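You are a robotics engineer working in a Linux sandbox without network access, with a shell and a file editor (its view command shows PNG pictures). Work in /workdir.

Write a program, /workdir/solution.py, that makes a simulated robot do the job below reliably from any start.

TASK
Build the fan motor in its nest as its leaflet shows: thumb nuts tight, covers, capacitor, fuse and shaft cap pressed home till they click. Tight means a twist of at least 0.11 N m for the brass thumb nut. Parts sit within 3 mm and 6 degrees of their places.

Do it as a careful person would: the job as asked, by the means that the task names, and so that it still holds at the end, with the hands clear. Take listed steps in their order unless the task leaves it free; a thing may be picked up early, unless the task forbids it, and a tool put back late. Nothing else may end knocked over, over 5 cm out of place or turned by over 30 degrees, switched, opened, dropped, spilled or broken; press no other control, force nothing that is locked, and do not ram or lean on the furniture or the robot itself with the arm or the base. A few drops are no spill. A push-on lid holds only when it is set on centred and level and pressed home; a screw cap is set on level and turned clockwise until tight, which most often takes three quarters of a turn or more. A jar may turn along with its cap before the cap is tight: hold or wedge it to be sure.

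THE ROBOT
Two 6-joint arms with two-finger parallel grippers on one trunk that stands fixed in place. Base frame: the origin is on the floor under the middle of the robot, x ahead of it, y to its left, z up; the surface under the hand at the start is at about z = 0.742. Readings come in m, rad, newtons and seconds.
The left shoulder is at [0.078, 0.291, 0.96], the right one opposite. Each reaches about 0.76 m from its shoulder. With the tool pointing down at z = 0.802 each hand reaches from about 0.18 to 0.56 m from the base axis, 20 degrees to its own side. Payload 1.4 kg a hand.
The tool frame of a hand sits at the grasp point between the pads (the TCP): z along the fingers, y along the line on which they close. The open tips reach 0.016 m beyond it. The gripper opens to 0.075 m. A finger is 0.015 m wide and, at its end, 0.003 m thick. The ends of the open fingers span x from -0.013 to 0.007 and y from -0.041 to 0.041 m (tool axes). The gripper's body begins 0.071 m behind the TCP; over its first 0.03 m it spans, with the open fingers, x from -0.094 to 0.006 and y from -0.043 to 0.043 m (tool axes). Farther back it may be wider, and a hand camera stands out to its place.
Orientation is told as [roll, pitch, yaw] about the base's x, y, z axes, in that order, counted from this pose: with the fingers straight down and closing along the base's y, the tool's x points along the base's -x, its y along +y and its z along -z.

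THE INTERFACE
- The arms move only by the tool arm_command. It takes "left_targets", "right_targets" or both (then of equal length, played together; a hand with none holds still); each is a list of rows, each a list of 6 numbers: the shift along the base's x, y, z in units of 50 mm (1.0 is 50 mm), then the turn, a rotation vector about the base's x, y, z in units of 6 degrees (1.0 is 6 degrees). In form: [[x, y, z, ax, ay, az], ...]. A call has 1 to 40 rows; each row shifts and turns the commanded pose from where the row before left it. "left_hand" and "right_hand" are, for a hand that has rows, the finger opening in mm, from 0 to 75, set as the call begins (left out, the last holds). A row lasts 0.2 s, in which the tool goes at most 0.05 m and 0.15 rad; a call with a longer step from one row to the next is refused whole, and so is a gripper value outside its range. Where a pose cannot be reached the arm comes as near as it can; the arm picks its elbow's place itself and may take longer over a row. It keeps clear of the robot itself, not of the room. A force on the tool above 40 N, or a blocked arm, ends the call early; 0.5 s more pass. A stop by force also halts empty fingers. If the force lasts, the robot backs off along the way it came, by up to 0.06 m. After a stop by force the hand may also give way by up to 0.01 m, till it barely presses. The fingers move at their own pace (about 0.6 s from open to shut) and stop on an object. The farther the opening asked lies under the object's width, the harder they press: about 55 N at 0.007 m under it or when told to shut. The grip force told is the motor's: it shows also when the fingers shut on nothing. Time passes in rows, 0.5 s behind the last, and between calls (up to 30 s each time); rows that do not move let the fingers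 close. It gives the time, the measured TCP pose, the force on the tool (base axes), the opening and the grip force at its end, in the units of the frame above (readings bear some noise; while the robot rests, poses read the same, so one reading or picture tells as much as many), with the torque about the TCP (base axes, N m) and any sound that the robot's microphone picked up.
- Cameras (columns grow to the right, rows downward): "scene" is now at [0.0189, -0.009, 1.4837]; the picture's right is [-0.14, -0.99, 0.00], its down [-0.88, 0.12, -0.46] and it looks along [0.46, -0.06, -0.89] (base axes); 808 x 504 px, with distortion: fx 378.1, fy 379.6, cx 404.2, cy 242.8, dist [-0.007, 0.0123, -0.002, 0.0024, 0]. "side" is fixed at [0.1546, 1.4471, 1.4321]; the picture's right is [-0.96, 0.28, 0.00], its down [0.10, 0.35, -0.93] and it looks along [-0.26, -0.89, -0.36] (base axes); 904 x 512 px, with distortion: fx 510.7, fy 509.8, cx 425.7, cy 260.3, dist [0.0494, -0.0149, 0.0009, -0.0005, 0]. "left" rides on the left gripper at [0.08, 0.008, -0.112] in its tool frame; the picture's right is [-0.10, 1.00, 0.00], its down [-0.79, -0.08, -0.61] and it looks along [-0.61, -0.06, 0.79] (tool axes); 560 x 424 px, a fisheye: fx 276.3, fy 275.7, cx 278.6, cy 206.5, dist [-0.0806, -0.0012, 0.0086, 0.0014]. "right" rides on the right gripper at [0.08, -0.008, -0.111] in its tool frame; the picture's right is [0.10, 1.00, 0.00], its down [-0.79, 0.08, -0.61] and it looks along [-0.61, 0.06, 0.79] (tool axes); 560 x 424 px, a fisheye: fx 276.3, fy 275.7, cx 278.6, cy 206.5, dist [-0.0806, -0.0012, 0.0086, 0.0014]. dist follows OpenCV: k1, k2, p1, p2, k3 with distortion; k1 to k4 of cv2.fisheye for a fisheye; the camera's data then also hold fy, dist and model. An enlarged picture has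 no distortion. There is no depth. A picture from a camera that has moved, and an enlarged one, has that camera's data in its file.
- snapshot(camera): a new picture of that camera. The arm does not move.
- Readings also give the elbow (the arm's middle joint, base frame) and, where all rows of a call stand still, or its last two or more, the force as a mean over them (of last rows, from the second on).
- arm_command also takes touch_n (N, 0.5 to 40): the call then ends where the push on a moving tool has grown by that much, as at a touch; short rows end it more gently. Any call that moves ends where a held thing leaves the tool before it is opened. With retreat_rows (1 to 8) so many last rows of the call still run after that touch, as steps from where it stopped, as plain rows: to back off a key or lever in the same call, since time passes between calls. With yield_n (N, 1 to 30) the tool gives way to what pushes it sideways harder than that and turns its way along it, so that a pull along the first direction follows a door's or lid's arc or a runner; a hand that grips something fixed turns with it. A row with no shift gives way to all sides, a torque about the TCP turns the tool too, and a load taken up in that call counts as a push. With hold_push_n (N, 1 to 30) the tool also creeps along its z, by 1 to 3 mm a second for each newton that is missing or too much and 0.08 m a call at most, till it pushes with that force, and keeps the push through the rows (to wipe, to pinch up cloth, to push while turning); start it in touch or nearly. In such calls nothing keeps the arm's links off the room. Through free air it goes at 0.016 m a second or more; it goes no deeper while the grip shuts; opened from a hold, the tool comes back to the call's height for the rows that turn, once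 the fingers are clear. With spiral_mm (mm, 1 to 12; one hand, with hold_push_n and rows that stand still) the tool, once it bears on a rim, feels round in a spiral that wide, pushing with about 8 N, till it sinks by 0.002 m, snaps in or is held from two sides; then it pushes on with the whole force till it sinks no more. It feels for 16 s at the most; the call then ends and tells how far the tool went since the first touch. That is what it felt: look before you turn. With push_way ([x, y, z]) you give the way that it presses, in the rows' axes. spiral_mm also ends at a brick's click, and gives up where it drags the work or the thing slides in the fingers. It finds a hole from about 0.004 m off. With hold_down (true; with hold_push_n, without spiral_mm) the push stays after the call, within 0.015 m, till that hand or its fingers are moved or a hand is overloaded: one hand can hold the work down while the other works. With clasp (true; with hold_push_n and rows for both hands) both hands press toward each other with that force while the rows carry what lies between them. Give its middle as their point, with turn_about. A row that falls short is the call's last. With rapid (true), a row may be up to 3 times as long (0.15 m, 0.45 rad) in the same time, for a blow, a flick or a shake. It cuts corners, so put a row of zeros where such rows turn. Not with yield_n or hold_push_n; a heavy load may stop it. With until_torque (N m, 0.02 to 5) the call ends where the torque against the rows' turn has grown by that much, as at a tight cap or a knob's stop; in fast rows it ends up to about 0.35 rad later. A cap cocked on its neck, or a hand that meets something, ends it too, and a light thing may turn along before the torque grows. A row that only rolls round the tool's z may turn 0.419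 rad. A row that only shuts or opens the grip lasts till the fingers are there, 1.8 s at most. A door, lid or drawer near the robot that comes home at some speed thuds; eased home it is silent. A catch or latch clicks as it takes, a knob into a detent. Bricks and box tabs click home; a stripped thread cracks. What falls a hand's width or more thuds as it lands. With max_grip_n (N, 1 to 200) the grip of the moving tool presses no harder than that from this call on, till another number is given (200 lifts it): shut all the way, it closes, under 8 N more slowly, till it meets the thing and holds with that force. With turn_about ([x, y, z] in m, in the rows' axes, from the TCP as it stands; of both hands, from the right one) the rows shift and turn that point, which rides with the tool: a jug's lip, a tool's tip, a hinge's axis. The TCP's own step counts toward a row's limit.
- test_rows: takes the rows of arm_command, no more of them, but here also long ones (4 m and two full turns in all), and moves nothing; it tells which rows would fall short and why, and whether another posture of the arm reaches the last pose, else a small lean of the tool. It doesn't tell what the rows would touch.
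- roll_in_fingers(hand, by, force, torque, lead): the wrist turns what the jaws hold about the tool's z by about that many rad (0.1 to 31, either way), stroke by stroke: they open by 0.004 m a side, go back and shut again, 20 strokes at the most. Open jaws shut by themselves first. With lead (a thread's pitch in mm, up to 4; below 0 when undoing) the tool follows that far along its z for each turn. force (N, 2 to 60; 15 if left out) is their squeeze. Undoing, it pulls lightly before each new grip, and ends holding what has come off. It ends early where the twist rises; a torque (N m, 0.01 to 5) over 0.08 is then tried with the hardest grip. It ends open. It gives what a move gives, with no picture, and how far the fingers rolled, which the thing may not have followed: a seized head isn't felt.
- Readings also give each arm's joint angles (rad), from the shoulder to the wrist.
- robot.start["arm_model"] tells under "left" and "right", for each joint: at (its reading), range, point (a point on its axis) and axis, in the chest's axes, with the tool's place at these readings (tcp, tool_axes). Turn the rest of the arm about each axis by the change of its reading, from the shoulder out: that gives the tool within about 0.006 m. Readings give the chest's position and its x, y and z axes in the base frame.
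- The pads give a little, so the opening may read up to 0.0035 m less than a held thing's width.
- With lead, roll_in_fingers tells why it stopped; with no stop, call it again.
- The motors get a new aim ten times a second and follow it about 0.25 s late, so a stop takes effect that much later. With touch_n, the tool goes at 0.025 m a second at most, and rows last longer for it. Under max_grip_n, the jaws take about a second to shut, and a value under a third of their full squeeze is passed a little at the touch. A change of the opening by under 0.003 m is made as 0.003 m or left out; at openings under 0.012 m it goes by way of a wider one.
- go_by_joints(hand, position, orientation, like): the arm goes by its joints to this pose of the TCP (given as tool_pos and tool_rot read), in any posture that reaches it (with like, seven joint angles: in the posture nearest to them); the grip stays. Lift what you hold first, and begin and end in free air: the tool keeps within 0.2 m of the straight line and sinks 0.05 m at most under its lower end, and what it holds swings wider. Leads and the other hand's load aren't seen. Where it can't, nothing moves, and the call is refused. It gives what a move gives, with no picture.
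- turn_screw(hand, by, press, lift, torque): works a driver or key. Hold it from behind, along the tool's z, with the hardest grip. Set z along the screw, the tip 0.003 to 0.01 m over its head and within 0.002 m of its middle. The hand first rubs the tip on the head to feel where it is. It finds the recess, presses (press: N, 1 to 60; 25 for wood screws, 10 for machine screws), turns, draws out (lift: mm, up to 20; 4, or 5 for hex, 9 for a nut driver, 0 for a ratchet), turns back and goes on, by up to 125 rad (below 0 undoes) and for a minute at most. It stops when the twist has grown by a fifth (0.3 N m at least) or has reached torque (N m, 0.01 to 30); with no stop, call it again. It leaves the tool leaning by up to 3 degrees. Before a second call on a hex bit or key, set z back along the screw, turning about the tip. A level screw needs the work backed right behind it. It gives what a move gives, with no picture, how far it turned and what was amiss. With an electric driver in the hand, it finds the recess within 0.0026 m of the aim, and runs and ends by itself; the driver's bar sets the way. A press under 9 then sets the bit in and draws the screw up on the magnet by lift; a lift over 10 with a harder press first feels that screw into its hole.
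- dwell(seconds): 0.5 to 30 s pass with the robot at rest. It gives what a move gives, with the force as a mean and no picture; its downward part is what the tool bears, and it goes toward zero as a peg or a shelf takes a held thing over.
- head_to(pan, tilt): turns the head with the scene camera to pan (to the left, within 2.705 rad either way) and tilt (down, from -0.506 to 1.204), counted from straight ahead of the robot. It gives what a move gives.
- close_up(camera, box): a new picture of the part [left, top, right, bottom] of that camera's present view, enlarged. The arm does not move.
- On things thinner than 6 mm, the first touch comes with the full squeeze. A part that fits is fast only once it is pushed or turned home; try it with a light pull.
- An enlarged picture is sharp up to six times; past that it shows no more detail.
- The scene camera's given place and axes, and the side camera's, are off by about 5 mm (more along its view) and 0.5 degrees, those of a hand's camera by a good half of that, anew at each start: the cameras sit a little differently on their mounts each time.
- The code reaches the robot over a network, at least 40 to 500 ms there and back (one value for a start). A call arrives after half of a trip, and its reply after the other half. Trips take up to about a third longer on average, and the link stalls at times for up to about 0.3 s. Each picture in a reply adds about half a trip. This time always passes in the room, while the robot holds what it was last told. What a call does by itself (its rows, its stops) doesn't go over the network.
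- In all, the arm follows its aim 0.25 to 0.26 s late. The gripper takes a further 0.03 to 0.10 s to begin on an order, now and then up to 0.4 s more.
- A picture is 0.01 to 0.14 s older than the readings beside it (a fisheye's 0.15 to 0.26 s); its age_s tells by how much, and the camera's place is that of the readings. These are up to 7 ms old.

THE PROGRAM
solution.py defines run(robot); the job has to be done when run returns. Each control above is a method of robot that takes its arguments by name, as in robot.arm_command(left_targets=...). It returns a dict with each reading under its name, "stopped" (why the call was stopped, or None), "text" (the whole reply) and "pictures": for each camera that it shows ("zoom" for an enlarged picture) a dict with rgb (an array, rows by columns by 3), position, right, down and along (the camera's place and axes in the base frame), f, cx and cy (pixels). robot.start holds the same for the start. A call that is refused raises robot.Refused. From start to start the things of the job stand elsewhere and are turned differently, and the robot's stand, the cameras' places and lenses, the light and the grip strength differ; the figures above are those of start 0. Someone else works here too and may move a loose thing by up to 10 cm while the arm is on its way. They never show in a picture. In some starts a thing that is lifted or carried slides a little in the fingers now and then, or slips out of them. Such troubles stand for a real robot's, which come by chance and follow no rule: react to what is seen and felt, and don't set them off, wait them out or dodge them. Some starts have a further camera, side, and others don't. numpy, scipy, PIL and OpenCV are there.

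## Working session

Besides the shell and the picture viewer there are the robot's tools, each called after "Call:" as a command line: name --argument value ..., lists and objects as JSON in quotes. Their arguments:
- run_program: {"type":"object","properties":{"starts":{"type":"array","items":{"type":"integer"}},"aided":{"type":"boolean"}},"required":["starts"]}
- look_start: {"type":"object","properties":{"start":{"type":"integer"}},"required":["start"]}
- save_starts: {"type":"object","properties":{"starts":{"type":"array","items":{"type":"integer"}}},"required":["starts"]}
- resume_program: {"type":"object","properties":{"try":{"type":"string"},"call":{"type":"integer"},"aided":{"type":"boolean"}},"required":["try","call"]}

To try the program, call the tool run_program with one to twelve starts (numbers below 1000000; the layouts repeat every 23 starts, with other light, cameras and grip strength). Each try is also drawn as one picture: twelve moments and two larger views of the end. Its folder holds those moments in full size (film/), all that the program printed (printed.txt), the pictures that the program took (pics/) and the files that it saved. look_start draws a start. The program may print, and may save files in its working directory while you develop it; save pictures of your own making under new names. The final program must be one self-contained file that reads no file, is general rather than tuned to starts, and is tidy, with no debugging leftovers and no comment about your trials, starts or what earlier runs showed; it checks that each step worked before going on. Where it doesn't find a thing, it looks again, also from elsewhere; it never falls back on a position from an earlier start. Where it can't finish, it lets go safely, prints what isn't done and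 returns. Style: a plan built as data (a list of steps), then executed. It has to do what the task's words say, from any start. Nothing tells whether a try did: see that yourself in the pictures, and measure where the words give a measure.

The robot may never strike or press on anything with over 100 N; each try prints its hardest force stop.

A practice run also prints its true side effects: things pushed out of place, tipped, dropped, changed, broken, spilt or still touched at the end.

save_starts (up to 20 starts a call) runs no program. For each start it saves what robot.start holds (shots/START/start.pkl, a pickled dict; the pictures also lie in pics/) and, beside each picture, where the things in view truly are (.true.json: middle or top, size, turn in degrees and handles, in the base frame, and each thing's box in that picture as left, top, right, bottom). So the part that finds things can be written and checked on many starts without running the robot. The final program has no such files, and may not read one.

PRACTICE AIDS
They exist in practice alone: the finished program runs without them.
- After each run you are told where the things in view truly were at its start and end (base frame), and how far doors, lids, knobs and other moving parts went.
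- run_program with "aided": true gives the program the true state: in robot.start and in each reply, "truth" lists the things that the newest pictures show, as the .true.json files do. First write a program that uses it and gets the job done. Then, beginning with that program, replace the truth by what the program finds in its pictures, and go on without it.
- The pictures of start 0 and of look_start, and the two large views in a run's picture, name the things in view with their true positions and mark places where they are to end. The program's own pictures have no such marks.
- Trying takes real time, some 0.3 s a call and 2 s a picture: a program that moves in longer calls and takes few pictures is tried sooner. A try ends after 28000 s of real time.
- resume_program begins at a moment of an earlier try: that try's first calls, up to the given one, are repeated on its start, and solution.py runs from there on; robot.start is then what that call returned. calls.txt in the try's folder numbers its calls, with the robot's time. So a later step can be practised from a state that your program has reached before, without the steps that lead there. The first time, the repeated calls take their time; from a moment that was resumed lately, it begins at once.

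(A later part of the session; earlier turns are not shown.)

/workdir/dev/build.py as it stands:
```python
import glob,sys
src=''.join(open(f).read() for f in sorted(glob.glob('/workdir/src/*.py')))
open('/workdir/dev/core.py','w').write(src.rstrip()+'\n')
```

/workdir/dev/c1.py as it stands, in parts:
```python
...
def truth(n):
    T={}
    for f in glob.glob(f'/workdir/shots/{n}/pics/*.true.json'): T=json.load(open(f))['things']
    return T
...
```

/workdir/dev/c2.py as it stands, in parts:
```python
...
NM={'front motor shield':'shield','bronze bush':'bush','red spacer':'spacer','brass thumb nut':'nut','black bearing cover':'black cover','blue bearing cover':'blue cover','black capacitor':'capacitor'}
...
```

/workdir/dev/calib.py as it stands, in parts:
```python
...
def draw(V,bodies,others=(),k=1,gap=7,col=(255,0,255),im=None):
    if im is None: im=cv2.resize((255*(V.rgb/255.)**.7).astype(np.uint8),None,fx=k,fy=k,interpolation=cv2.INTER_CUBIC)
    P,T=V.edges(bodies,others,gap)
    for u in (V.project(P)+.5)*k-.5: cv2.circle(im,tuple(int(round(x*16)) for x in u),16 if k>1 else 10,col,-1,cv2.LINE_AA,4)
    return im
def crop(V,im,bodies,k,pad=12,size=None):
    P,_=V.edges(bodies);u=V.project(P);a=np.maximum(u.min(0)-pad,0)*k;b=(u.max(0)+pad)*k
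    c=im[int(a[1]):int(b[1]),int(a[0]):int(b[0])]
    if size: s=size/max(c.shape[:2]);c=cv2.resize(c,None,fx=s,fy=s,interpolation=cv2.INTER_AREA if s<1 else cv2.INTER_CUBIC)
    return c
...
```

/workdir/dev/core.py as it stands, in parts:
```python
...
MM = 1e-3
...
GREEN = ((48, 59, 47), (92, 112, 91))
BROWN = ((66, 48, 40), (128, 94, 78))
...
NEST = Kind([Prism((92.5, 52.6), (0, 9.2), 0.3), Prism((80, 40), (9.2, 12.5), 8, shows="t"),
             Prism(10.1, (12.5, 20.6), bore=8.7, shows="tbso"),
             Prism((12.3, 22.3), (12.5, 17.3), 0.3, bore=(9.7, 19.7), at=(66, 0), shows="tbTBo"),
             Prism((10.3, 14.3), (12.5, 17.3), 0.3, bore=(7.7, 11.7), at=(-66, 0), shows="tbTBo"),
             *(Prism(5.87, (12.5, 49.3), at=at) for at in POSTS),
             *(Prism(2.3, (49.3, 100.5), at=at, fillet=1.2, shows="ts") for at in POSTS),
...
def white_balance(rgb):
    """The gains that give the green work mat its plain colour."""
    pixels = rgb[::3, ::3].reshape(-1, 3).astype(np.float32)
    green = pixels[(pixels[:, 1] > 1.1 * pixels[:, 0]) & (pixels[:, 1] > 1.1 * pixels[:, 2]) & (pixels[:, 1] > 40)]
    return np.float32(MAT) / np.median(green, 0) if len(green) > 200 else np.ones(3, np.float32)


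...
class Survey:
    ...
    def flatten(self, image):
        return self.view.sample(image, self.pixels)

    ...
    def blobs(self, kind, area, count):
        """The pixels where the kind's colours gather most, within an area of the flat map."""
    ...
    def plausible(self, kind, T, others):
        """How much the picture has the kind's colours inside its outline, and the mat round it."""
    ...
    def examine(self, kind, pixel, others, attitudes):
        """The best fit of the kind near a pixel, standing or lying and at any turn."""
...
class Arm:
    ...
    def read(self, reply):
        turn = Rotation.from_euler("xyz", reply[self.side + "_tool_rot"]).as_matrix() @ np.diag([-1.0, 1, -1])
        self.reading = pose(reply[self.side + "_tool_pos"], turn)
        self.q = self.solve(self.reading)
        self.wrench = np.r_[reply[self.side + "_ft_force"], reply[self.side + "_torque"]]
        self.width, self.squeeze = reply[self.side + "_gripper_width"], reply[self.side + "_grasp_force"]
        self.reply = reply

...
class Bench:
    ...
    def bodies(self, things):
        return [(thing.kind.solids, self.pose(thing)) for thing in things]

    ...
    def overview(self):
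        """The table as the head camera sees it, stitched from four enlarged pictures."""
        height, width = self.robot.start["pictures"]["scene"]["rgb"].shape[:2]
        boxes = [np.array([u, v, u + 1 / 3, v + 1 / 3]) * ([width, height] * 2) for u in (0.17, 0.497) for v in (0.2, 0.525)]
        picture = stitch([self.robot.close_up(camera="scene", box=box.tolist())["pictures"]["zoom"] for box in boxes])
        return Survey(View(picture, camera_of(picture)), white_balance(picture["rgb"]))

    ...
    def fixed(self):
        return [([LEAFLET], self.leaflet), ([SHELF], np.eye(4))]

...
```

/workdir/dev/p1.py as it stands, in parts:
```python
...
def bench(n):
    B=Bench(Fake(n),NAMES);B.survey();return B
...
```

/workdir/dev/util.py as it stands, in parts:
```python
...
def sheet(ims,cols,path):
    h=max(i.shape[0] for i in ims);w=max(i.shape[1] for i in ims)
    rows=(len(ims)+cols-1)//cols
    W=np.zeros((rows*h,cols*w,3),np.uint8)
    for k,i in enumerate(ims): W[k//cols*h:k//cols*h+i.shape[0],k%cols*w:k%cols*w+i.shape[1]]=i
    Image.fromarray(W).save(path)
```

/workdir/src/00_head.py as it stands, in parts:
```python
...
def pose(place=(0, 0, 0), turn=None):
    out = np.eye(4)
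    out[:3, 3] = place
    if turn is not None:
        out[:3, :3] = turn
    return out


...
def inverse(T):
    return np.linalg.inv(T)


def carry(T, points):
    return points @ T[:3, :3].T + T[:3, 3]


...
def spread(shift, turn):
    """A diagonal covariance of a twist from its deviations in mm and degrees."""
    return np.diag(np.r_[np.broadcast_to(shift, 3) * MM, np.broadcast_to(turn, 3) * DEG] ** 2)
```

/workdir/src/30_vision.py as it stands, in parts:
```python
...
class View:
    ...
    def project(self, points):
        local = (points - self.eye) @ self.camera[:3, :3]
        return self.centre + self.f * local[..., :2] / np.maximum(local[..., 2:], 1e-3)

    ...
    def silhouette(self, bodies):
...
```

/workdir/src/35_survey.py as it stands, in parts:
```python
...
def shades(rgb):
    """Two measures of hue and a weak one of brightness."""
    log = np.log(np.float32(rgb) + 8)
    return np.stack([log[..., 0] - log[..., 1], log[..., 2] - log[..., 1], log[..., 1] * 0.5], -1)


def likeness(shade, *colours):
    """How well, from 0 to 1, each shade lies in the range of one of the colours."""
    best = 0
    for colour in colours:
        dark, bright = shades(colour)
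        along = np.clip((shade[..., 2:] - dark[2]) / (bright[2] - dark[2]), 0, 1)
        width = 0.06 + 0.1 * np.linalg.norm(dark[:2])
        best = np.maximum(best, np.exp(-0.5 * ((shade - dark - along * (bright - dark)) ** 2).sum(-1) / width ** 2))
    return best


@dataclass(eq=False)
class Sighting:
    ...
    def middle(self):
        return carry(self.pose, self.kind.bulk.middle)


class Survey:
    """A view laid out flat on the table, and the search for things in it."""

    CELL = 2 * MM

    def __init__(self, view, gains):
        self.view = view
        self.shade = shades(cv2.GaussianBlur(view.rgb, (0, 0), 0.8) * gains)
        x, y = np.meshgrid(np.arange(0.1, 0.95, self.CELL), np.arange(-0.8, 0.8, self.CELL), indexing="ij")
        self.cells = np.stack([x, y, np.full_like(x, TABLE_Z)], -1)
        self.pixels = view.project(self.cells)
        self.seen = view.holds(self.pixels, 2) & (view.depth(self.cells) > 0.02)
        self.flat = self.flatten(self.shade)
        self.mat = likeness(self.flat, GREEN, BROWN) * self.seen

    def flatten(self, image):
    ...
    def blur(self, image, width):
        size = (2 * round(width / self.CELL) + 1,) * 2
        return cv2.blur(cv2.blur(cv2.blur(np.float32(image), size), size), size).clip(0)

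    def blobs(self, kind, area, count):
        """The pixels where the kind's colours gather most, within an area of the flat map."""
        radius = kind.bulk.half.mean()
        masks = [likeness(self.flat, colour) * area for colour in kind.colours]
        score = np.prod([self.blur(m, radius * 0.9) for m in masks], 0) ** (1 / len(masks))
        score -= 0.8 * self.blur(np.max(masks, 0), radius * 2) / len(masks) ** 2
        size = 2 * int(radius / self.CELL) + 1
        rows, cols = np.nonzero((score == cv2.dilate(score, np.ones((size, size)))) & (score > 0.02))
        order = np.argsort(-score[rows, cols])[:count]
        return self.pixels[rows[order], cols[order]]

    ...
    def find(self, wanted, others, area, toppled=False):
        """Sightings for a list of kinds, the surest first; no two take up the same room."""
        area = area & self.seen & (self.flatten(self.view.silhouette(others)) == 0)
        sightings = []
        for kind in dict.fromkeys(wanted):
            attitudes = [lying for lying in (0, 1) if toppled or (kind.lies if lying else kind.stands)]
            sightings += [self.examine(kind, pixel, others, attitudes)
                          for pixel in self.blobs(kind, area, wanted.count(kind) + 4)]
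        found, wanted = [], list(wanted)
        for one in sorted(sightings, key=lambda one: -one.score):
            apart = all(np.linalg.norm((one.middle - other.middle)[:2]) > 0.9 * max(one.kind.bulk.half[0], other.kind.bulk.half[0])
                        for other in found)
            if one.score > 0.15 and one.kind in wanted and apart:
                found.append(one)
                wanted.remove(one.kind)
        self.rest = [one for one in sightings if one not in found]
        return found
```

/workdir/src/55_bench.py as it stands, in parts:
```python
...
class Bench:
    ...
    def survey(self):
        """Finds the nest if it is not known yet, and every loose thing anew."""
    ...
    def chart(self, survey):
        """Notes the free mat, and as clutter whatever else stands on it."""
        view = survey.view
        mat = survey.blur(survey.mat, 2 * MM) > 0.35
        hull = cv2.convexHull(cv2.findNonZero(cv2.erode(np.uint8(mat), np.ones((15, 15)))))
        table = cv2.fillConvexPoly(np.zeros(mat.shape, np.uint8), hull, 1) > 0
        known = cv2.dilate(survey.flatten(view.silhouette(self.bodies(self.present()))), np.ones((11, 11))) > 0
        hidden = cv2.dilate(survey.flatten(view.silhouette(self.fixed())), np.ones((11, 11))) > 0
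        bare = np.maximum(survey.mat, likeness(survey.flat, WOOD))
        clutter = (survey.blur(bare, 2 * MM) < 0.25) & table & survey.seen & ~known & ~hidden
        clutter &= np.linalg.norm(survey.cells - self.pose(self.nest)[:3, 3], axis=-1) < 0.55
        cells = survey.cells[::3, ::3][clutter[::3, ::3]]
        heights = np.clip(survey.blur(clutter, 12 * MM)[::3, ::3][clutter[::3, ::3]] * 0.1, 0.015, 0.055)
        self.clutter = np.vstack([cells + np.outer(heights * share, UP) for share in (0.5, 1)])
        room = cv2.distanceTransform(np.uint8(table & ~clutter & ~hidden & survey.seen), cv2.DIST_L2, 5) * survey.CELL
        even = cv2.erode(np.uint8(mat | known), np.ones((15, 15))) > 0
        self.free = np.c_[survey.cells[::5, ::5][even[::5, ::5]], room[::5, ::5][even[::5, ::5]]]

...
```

View /workdir/start0/pics/000_scene.png

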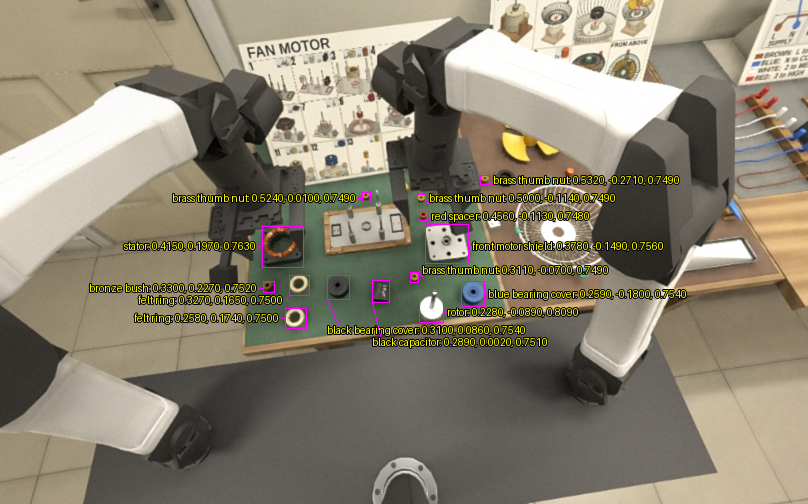

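```bash
cd /workdir && cat dev/xc.py dev/c1.py dev/c2.py dev/calib.py dev/mock0.py; cat solution.py | head -80
```

```text
"""experiment glue"""
import sys;sys.path.insert(0,'/workdir/dev')
from core import *
import pickle
np.set_printoptions(precision=4,suppress=True,linewidth=170)
DOWN=np.diag([-1.,1,-1])
def ori(yaw,pitch): return spin(2,yaw)@spin(1,-pitch)@DOWN
def cam(p):
    R=np.array([p['right'],p['down'],p['along']]).T;u,s,v=np.linalg.svd(R);return pose(p['position'],u@v)
def zoom(robot,c,u,v,z):
    W,H=(808,504) if c=='scene' else (560,424)
    w,hh=W/z/2,H/z/2;u=np.clip(u,w,W-w);v=np.clip(v,hh,H-hh)
    return dict(robot.close_up(camera=c,box=[float(x) for x in(u-w,v-hh,u+w,v+hh)])['pictures']['zoom'])
from calib import *
def panorama(pics):
    f=pics[0]['f'];lo=np.min([-np.array([p['cx'],p['cy']])*f/p['f'] for p in pics],0);hi=np.max([(np.array(p['rgb'].shape[1::-1])-[p['cx'],p['cy']])*f/p['f'] for p in pics],0)
    size=tuple((hi-lo).astype(int));out=np.zeros(size[::-1]+(3,),np.uint8)
    for p in pics:
        k=f/p['f'];M=np.array([[k,0,-lo[0]-k*p['cx']],[0,k,-lo[1]-k*p['cy']]])
        cv2.warpAffine(p['rgb'],M,size,out,cv2.INTER_LINEAR,cv2.BORDER_TRANSPARENT)
    return dict(pics[0],rgb=out,cx=-lo[0],cy=-lo[1])
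def truth(n):
    T={}
    for f in glob.glob(f'/workdir/shots/{n}/pics/*.true.json'): T=json.load(open(f))['things']
    return T
def pano(n): return panorama([loadpic(f) for f in sorted(glob.glob(f'/workdir/runs/004_start{n}/pics/*zoom.png'))])
if __name__=='__main__':
  rows=[]
  for n in (0,2,3,4,5,6,7,8,9,10):
    p=pano(n);V=View(p,cam(p));rgb=p['rgb'].astype(float)
    g=(rgb[...,1]>1.12*rgb[...,0])&(rgb[...,1]>1.12*rgb[...,2]);mat=np.median(rgb[g],0);print(n,p['rgb'].shape,mat,g.mean().round(2))
    nr=np.clip(rgb/mat*[66,104,76],0,255).astype(np.uint8);row=[]
    for t in sorted(truth(n),key=lambda t:t['name']):
        u=V.project(np.array(t['centre'])).astype(int);c=np.pad(nr,((60,60),(60,60),(0,0)))[u[1]+60-28:u[1]+60+28,u[0]+60-28:u[0]+60+28];row.append(cv2.resize(c,(84,84),interpolation=cv2.INTER_CUBIC))
    rows+=row
  sheet(rows,16,'/workdir/pics/a.png')
from c1 import *
NM={'front motor shield':'shield','bronze bush':'bush','red spacer':'spacer','brass thumb nut':'nut','black bearing cover':'black cover','blue bearing cover':'blue cover','black capacitor':'capacitor'}
def feat(c): c=c+8.;return np.stack([np.log(c[...,0]/c[...,1]),np.log(c[...,2]/c[...,1]),np.log(c.mean(-1))],-1)
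if __name__=='__main__':
  S={}
  for n in (0,2,3,4,5,6,7,8,9,10):
    p=pano(n);V=View(p,cam(p));rgb=p['rgb'].astype(float)
    g=(rgb[...,1]>1.12*rgb[...,0])&(rgb[...,1]>1.12*rgb[...,2]);mat=np.median(rgb[g],0);nr=cv2.GaussianBlur(rgb/mat*[77,94,76],(0,0),.8)
    S.setdefault('mat',[]).append(nr[g][::200])
    for t in truth(n):
        k=NM.get(t['name'],t['name']);K=KINDS[k]
        if t['tilt']>5: continue
        T=pose((*t['centre'][:2],.742),spin(2,np.radians(t['yaw'])));f=V.fit([(K.solids,T)],[],T[:3,3],spread((6,6,.1),(.01,.01,1)),.012);T=f.motion@T
        m=np.zeros(rgb.shape[:2],np.uint8)
        for s in K.solids:cv2.fillConvexPoly(m,cv2.convexHull(V.project(carry(T,s.corners)).astype(np.int32)),1)
        m=cv2.erode(m,np.ones((3,3)));S.setdefault(k,[]).append(nr[m>0]);S.setdefault(k+'s',[]).append(f.support)
  for k in S:
    if k[:-1] in S:continue
    c=np.vstack(S[k]);l=c.mean(1);o=np.argsort(l);out=[]
    for q in(.1,.25,.5,.75,.92):
        s=c[o[int((q-.04)*len(o)):int((q+.04)*len(o))]];out.append(tuple(int(x) for x in np.median(s,0)))
    print(k,out,feat(c).std(0)[:2].round(2),np.round(np.percentile(S.get(k+'s',[0]),[0,10,50]),2))
import sys;sys.path.insert(0,'/workdir/dev')
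from util import *
from core import *
import pickle
from scipy.spatial import cKDTree
np.set_printoptions(precision=4,suppress=True,linewidth=170)
def cam(p): 
    R=np.array([p['right'],p['down'],p['along']]).T;u,s,v=np.linalg.svd(R);return pose(p['position'],u@v)
def draw(V,bodies,others=(),k=1,gap=7,col=(255,0,255),im=None):
    if im is None: im=cv2.resize((255*(V.rgb/255.)**.7).astype(np.uint8),None,fx=k,fy=k,interpolation=cv2.INTER_CUBIC)
    P,T=V.edges(bodies,others,gap)
    for u in (V.project(P)+.5)*k-.5: cv2.circle(im,tuple(int(round(x*16)) for x in u),16 if k>1 else 10,col,-1,cv2.LINE_AA,4)
    return im
def crop(V,im,bodies,k,pad=12,size=None):
    P,_=V.edges(bodies);u=V.project(P);a=np.maximum(u.min(0)-pad,0)*k;b=(u.max(0)+pad)*k
    c=im[int(a[1]):int(b[1]),int(a[0]):int(b[0])]
    if size: s=size/max(c.shape[:2]);c=cv2.resize(c,None,fx=s,fy=s,interpolation=cv2.INTER_AREA if s<1 else cv2.INTER_CUBIC)
    return c
def calibrate(model,par,free,items,iters=(2.5,1.8,1.3,1,1,1),sig=1.0):
    """items: [View,T,others,prior]"""
    par=dict(par);par0=dict(par)
    for width in iters:
        n=len(free);H=np.eye(n)/sig**2;g=np.array([(par0[k]-par[k]) for k in free])/sig**2;sup=[]
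        S=model(par);SP=[model({**par,k:par[k]+.01}) for k in free]
        for it in items:
            V,T,oth,prior=it;ab=T[:3,3]
            f=V.settle([(S,T)],oth,ab,prior,np.zeros(6),(width,width));T=it[1]=f.motion@T;sup.append(f.support)
            P,Tn=V.edges([(S,T)],oth,5)
            if len(P)<10:continue
            u,nr=V.normals(P,Tn);off,w=V.crossings(u,nr,int(3*width)+2)
            m=w*np.exp(-.5*(off/width)**2);tot=m.sum(1);tr=tot/(tot+.15);aim=(m*off).sum(1)/np.maximum(tot,1e-9)
            J=[]
            for S2 in SP:
                eye=carry(inverse(T),V.eye)
                Q=np.vstack([carry(T,s2.edges(eye,5*max(np.linalg.norm(s.middle-eye),.05)/V.f)[0]) for s,s2 in zip(S,S2)])
                d,i=cKDTree(Q).query(P);J.append(np.where(d<5e-5,((V.project(Q[i])-u)*nr).sum(1)/.01,0))
            for j in range(6):
                e=np.zeros(6);e[j]=1e-6;J.append(((V.project(carry(motion(e,ab),P))-u)*nr).sum(1)/1e-6)
            J=np.array(J).T;A=J.T@(J*tr[:,None]);b=J.T@(tr*aim);A[n:,n:]+=np.linalg.inv(prior)*10
            X=np.linalg.solve(A[n:,n:],np.c_[A[n:,:n],b[n:]])
            H+=A[:n,:n]-A[:n,n:]@X[:,:n];g+=b[:n]-A[:n,n:]@X[:,n]
        d=np.linalg.solve(H,g)
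        for k,x in zip(free,d):par[k]+=x*1.2
    sd=np.sqrt(np.diag(np.linalg.inv(H)))
    print(' '.join(f'{k}={par[k]:.2f}({s:.2f})' for k,s in zip(free,sd)));print('support',np.round(sup,2))
    return par
FING=[(4.5,0,16),(-5,0,16),(4.5,2,16),(-5,2,16),(-19,0,0),(-19,7,0),(4.5,7,0),(4.5,0,-65),(4.5,29,-65),(4.5,27,-48),(-66,0,-42),(-66,26,-42),(-90,0,-65),(-90,29,-65)]
def gripper(op,fat=0):
    return [Hull([(x+np.sign(x)*fat,s*(y+op/2+(fat if y else -fat)),z+(fat if z>0 else 0)) for x,y,z in FING]) for s in(1,-1)]+[Hull([(x,y,z) for x in(-94,8) for y in(-50,50) for z in(-64,-90)])]
def tool(p,h):
    r=p['r'];return pose(r[h+'_tool_pos'],Rotation.from_euler('xyz',r[h+'_tool_rot']).as_matrix()@np.diag([-1.,1,-1]))
import sys,os;sys.path.insert(0,'/workdir/dev')
from c1 import *
import runpy
class Mock:
    class Refused(Exception):pass
    def __init__(s,n):
        s.start=pickle.load(open(f'/workdir/shots/{n}/start.pkl','rb'));s.A={h:Arm(s,h) for h in('left','right')};s.cmd={h:a.reading for h,a in s.A.items()};s.n=0;s.rows=0;s.k=0;s.minz=9
        s.tiles=[loadpic(f) for f in sorted(glob.glob(f'/workdir/runs/004_start{n}/pics/*zoom.png'))]
    def rep(s):
        r=dict(s.start);s.n+=1
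        for h,T in s.cmd.items():
            r[h+'_tool_pos']=list(T[:3,3]);r[h+'_tool_rot']=list(Rotation.from_matrix(T[:3,:3]@np.diag([-1.,1,-1])).as_euler('xyz'))
        return r
    def close_up(s,camera,box):
        s.k+=camera=='scene';return dict(s.rep(),pictures={'zoom':s.tiles[s.k%4]})
    def arm_command(s,**k):
        for h,a in s.A.items():
            for row in k.get(h+'_targets',[]):
                row=np.array(row);s.rows+=1
                assert np.linalg.norm(row[:3])<=1 and np.linalg.norm(row[3:])*np.radians(6)<=.15,('long',row)
                T=s.cmd[h];s.cmd[h]=T=pose(T[:3,3]+row[:3]*.05,turn_of(row[3:]*np.radians(6))@T[:3,:3]);s.minz=min(s.minz,T[2,3])
                if a.slack(a.solve(T))<0:print('limit',h,a.solve(T))
        return s.rep()
os.makedirs('/tmp/mock',exist_ok=True);os.chdir('/tmp/mock')
for n in sys.argv[1:]:
    m=Mock(int(n));runpy.run_path('/workdir/solution.py')['run'](m);print('ok',n,m.n,'calls',m.rows,'rows',m.minz)
import sys;sys.path.insert(0,'/workdir/dev')
from xc import *
def run(robot):
    A={h:Arm(robot,h) for h in('left','right')};P=[];L=[]
    def pic(a,u,v,z,tag):
        p=zoom(robot,a.side,u,v,z);p.update(tag=tag,h=a.side,q=a.q,r={k:v for k,v in a.reply.items() if k!='pictures'},aim=a.aim);P.append(p)
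    for a in A.values():
        a.follow([a.rest]+a.shaken(a.rest));a.trim+=a.rest-a.q;L.append(('trim',a.side,a.trim.copy()));pic(a,279,235,3,'fingers')
    tiles=[zoom(robot,'scene',u,v,3) for u in(272,536) for v in(185,348)]
    p=stitch(tiles);V=View(p,cam(p));S=Survey(V,white_balance(p['rgb']));N=S.find([NEST],[],S.seen)[0].pose
    rng=np.random.default_rng(1)
    try:
      for a in A.values():
        rad=heading(N[:3,3]-a.base);n=0;qs=[]
        for _ in range(3000):
            R=ori(rad+rng.uniform(-1.2,1.2),rng.uniform(-.2,.6));ax=R@[-.61,0,.79]
            z=TABLE_Z+rng.uniform(.165,.2);t=(z-TABLE_Z)/-ax[2]
            if t>.26:continue
            pos=N[:3,3]-ax*t+np.r_[rng.uniform(-.03,.03,2),0];q=a.solve(pose(pos,R))
            if a.slack(q)>.15 and a.chain(q)[0][4][0]>.12 and pos[0]>.26 and np.linalg.norm(pos[:2]-N[:2,3])<.2:qs.append(q)
            if len(qs)==9:break
        qs.sort(key=lambda q:q[5]);L.append(('n',a.side,len(qs)))
        for i,q in enumerate(qs):
            T0,T1=a.tool(a.aim),a.tool(q);mid=(a.aim+q)/2;Tm=a.tool(mid);Tm[2,3]=max(Tm[2,3],.93);qm=a.solve(Tm)
            a.follow([qm if a.slack(qm)>0 else mid,q]+a.shaken(q));L.append(('settle',a.side,q,a.q,a.trim.copy()));pic(a,279,180,2,('shaken',i))
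            if i%4==1:
                for s in(1,-1):
                    a.follow([q+s*np.array([.04,-.03,-.03,-.05,.05,.05]),q+s*np.array([.04,-.03,-.03,-.05,.05,.05]),q,q,q]);L.append(('band',a.side,q,a.q,s));pic(a,279,180,2,('from',i,s))
            if i%4==2:
                Tu=moved(T1,UP*.02);qu=a.solve(Tu)
                if a.slack(qu)<.05:continue
                line=lambda n:a.solve(np.array([moved(Tu,-UP*.02*(k+1)/n) for k in range(n)]))
                sg=np.sign(q-qu)*np.abs(a.FRICTION);pairs=lambda n,amp:np.outer(np.resize([1,1,-1,-1],n)*amp,a.FRICTION)
                V_={'plain':list(line(6)),'ff':list(line(6)+sg),'ff.7':list(line(6)+.7*sg),'d1':list(line(12)+pairs(12,1.)),'d1e':list(line(12)+pairs(12,1.))+list(q+np.outer([.8,.8,-.6,-.6,0],a.FRICTION)),
                    'd.8':list(line(12)+pairs(12,.8))+[q],'f1.3':list(line(10)+np.outer(np.resize([1.3,-1.3],10),a.FRICTION))+[q],'f1.8':list(line(10)+np.outer(np.resize([1.8,-1.8],10),a.FRICTION))+list(q+np.outer([1.4,-1,0],a.FRICTION))}
                for k,path in V_.items():
                    a.follow(a.shaken(qu));q0=a.q;a.follow(path);L.append(('desc',a.side,k,a.tool(q0)[:3,3]-Tu[:3,3],a.reading[:3,3]-T1[:3,3],a.q-q))
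        Tm=a.tool(a.aim);qm=(a.aim+a.rest)/2;Tm=a.tool(qm);Tm[2,3]=max(Tm[2,3],.95);a.follow([a.solve(Tm),a.rest])
    finally:
        pickle.dump(dict(pics=P,log=L,tiles=tiles,N=N),open('data.pkl','wb'))
```

```bash
cd /workdir && cat > dev/p2.py <<'E'
from p1 import *
ims=[]
for n in map(int,sys.argv[2:]):
    B=bench(n);S=B.overview();V=S.view;TR=truth(n);name=sys.argv[1];K=KINDS[name]
    known=B.bodies([B.nest])+B.fixed()
    area=(np.linalg.norm(S.cells-B.pose(B.nest)[:3,3],axis=-1)<.48)&S.seen&(S.flatten(V.silhouette(known))==0)
    px=S.blobs(K,area,8)
    for t in TR:
        if NM.get(t['name'],t['name'])!=name:continue
        u=V.project(np.array(t['centre']));d=np.linalg.norm(px-u,axis=1)
        s=S.examine(K,u,known,[l for l in(0,1) if (K.lies if l else K.stands)]);f=V.fit([(K.solids,s.pose)],known,s.middle,spread(.1,.1))
        g=white_balance(V.rgb);c=V.rgb[int(u[1])-1:int(u[1])+2,int(u[0])-25:int(u[0])+25].mean(0)*g
        print(n,'blob',d.argmin(),d.min().round(),'score %.2f sup %.2f pl %.2f'%(s.score,f.support,S.plausible(K,s.pose,known)),c[c.sum(1).argmax()].round())
        bs=[(K.solids,s.pose)];ims.append(crop(V,draw(V,bs,(),3,gap=5),bs,3,pad=14,size=160))
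sheet(ims,10,'/workdir/pics/a.png')
E
cd dev && python p2.py 'felt ring' 0 2 3 4 6 7 8 9 11 12
```

```text
0 blob 7 210.0 score 0.83 sup 0.98 pl 0.86 [196. 190. 160.]
0 blob 4 225.0 score 0.82 sup 0.91 pl 1.00 [192. 175. 142.]
2 blob 1 13.0 score 0.79 sup 0.93 pl 0.92 [232. 210. 171.]
2 blob 3 14.0 score 0.72 sup 0.88 pl 0.94 [230. 208. 171.]
3 blob 7 12.0 score 0.69 sup 0.91 pl 0.83 [198. 192. 161.]
3 blob 7 242.0 score 0.66 sup 0.90 pl 0.81 [198. 191. 159.]
4 blob 7 6.0 score 0.59 sup 0.85 pl 0.82 [200. 197. 162.]
4 blob 7 82.0 score 0.51 sup 0.82 pl 0.76 [200. 193. 160.]
6 blob 2 16.0 score 0.92 sup 0.96 pl 1.00 [227. 207. 166.]
6 blob 7 20.0 score 0.84 sup 0.93 pl 0.97 [231. 210. 167.]
7 blob 7 12.0 score 0.81 sup 0.94 pl 0.91 [207. 196. 163.]
7 blob 4 9.0 score 0.73 sup 0.94 pl 0.83 [209. 202. 169.]
8 blob 4 195.0 score 0.79 sup 0.96 pl 0.86 [192. 184. 158.]
8 blob 7 253.0 score 0.56 sup 0.95 pl 0.62 [192. 187. 168.]
9 blob 4 15.0 score 0.78 sup 0.89 pl 0.97 [228. 207. 163.]
9 blob 1 12.0 score 0.74 sup 0.86 pl 1.00 [233. 212. 168.]
11 blob 4 281.0 score 0.18 sup 0.94 pl 0.20 [138. 141. 150.]
11 blob 4 187.0 score 0.15 sup 0.92 pl 0.18 [138. 141. 150.]
12 blob 6 95.0 score 0.75 sup 0.92 pl 0.88 [224. 214. 175.]
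12 blob 5 10.0 score 0.71 sup 0.87 pl 0.95 [216. 204. 171.]
```

View /workdir/pics/a.png

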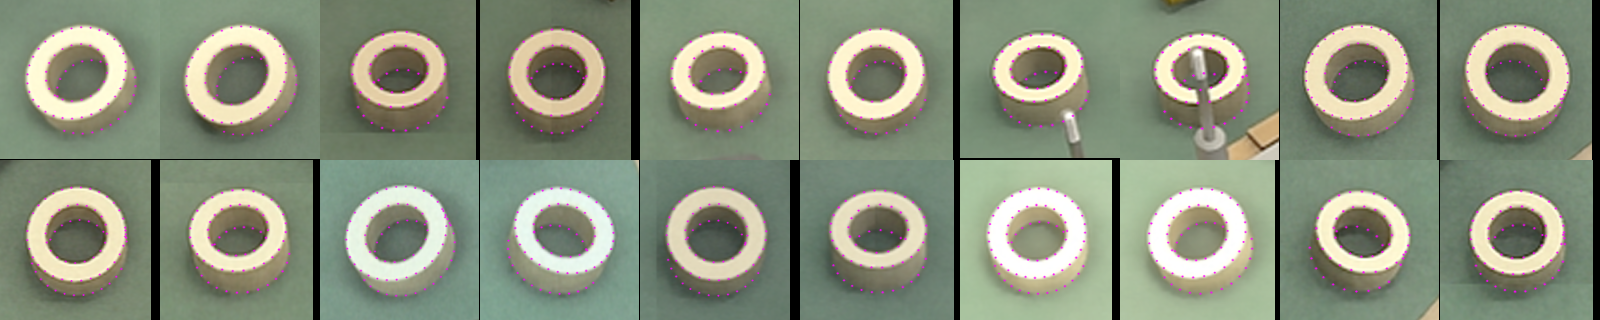

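```bash
cd /workdir && python - <<'E'
import re
s=open('src/35_survey.py').read()
s=s.replace('''def likeness(shade, *colours):
    """How well, from 0 to 1, each shade lies in the range of one of the colours."""
    best = 0
    for colour in colours:
        dark, bright = shades(colour)
        along = np.clip((shade[..., 2:] - dark[2]) / (bright[2] - dark[2]), 0, 1)
        width = 0.06 + 0.1 * np.linalg.norm(dark[:2])
        best = np.maximum(best, np.exp(-0.5 * ((shade - dark - along * (bright - dark)) ** 2).sum(-1) / width ** 2))
    return best


''','')
s=s.replace('''        self.view = view
        self.shade =''','''        self.view, self.gains = view, gains
        self.shade =''')
s=s.replace('''        self.mat = likeness(self.flat, GREEN, BROWN) * self.seen
''','''        self.mat = self.likeness(self.flat, GREEN, BROWN) * self.seen

    def likeness(self, shade, *colours):
        """How well, from 0 to 1, each shade lies in the range of one of the colours, overexposed or not."""
        best, white = 0, 255 * self.gains
        glaring = [np.minimum(np.outer((0.8, 1.05), bright), white) for _, bright in colours if (bright > white).any()]
        for colour in (*colours, *glaring):
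            dark, bright = shades(colour)
            along = np.clip((shade[..., 2:] - dark[2]) / max(bright[2] - dark[2], 1e-3), 0, 1)
            width = 0.06 + 0.1 * np.linalg.norm(dark[:2])
            best = np.maximum(best, np.exp(-0.5 * ((shade - dark - along * (bright - dark)) ** 2).sum(-1) / width ** 2))
        return best
''')
s=re.sub(r'(?<![\.\w])(?<!def )likeness\(','self.likeness(',s)
s=s.replace('''        score -= 0.8 * self.blur(np.max(masks, 0), radius * 2) / len(masks) ** 2
''','''        if kind is not NEST:
            around = self.blur(np.minimum(self.mat * 2, 1), radius * 0.6 + 0.02)
            score = (score - 0.5 * self.blur(np.max(masks, 0), radius * 2) / len(masks) ** 2) * around ** 2
''').replace("(score > 0.02))","(score > 0.005))")
s=s.replace('''            apart = all(np.linalg.norm((one.middle - other.middle)[:2]) > 0.9 * max(one.kind.bulk.half[0], other.kind.bulk.half[0])
                        for other in found)
            if one.score > 0.15 and one.kind in wanted and apart:''','''            apart = not any(one.meets(other) or other.meets(one) for other in found)
            if one.score > (0.4 if toppled else 0.15) and one.kind in wanted and apart:''')
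s=s.replace('''        return carry(self.pose, self.kind.bulk.middle)
''','''        return carry(self.pose, self.kind.bulk.middle)

    def meets(self, other):
        """Whether the other's middle lies within this one's bulk, as seen from above."""
        local = carry(inverse(self.pose), np.r_[other.middle[:2], self.middle[2]])
        return (self.kind.bulk.planes @ np.r_[local, 1]).max() < 5 * MM
''')
s=s.replace("        self.rest = [one for one in sightings if one not in found]\n","")
open('src/35_survey.py','w').write(s)
s=open('src/55_bench.py').read()
s=s.replace("np.maximum(survey.mat, likeness(","np.maximum(survey.mat, survey.likeness(")
open('src/55_bench.py','w').write(s)
E
python dev/build.py; cd dev; (python p1.py 0 2 3 4 5 6 7 > /tmp/a.txt & python p1.py 8 9 10 1 11 12 19 > /tmp/b.txt; wait); cat /tmp/a.txt /tmp/b.txt
```

```text
0 [] 2326 9.2s
2 ['shaft cap LOST'] 1484 9.0s
3 [] 2392 9.3s
4 [] 2616 9.3s
5 ['spacer LOST', 'nut LOST', 'bush LOST'] 1254 10.4s
6 [] 1538 9.5s
7 [] 1374 9.2s
8 [] 2292 9.0s
9 ['rotor off 73'] 1934 8.8s
10 [] 1720 8.9s
1 [] 1384 9.7s
11 ['rotor LOST', 'nut LOST', 'bush off 84'] 2746 12.0s
12 ['nut LOST'] 1514 9.1s
19 [] 1316 9.3s
```

```bash
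cd /workdir/dev && python p1.py 2 11 >/dev/null
```

```text
(no output)
```

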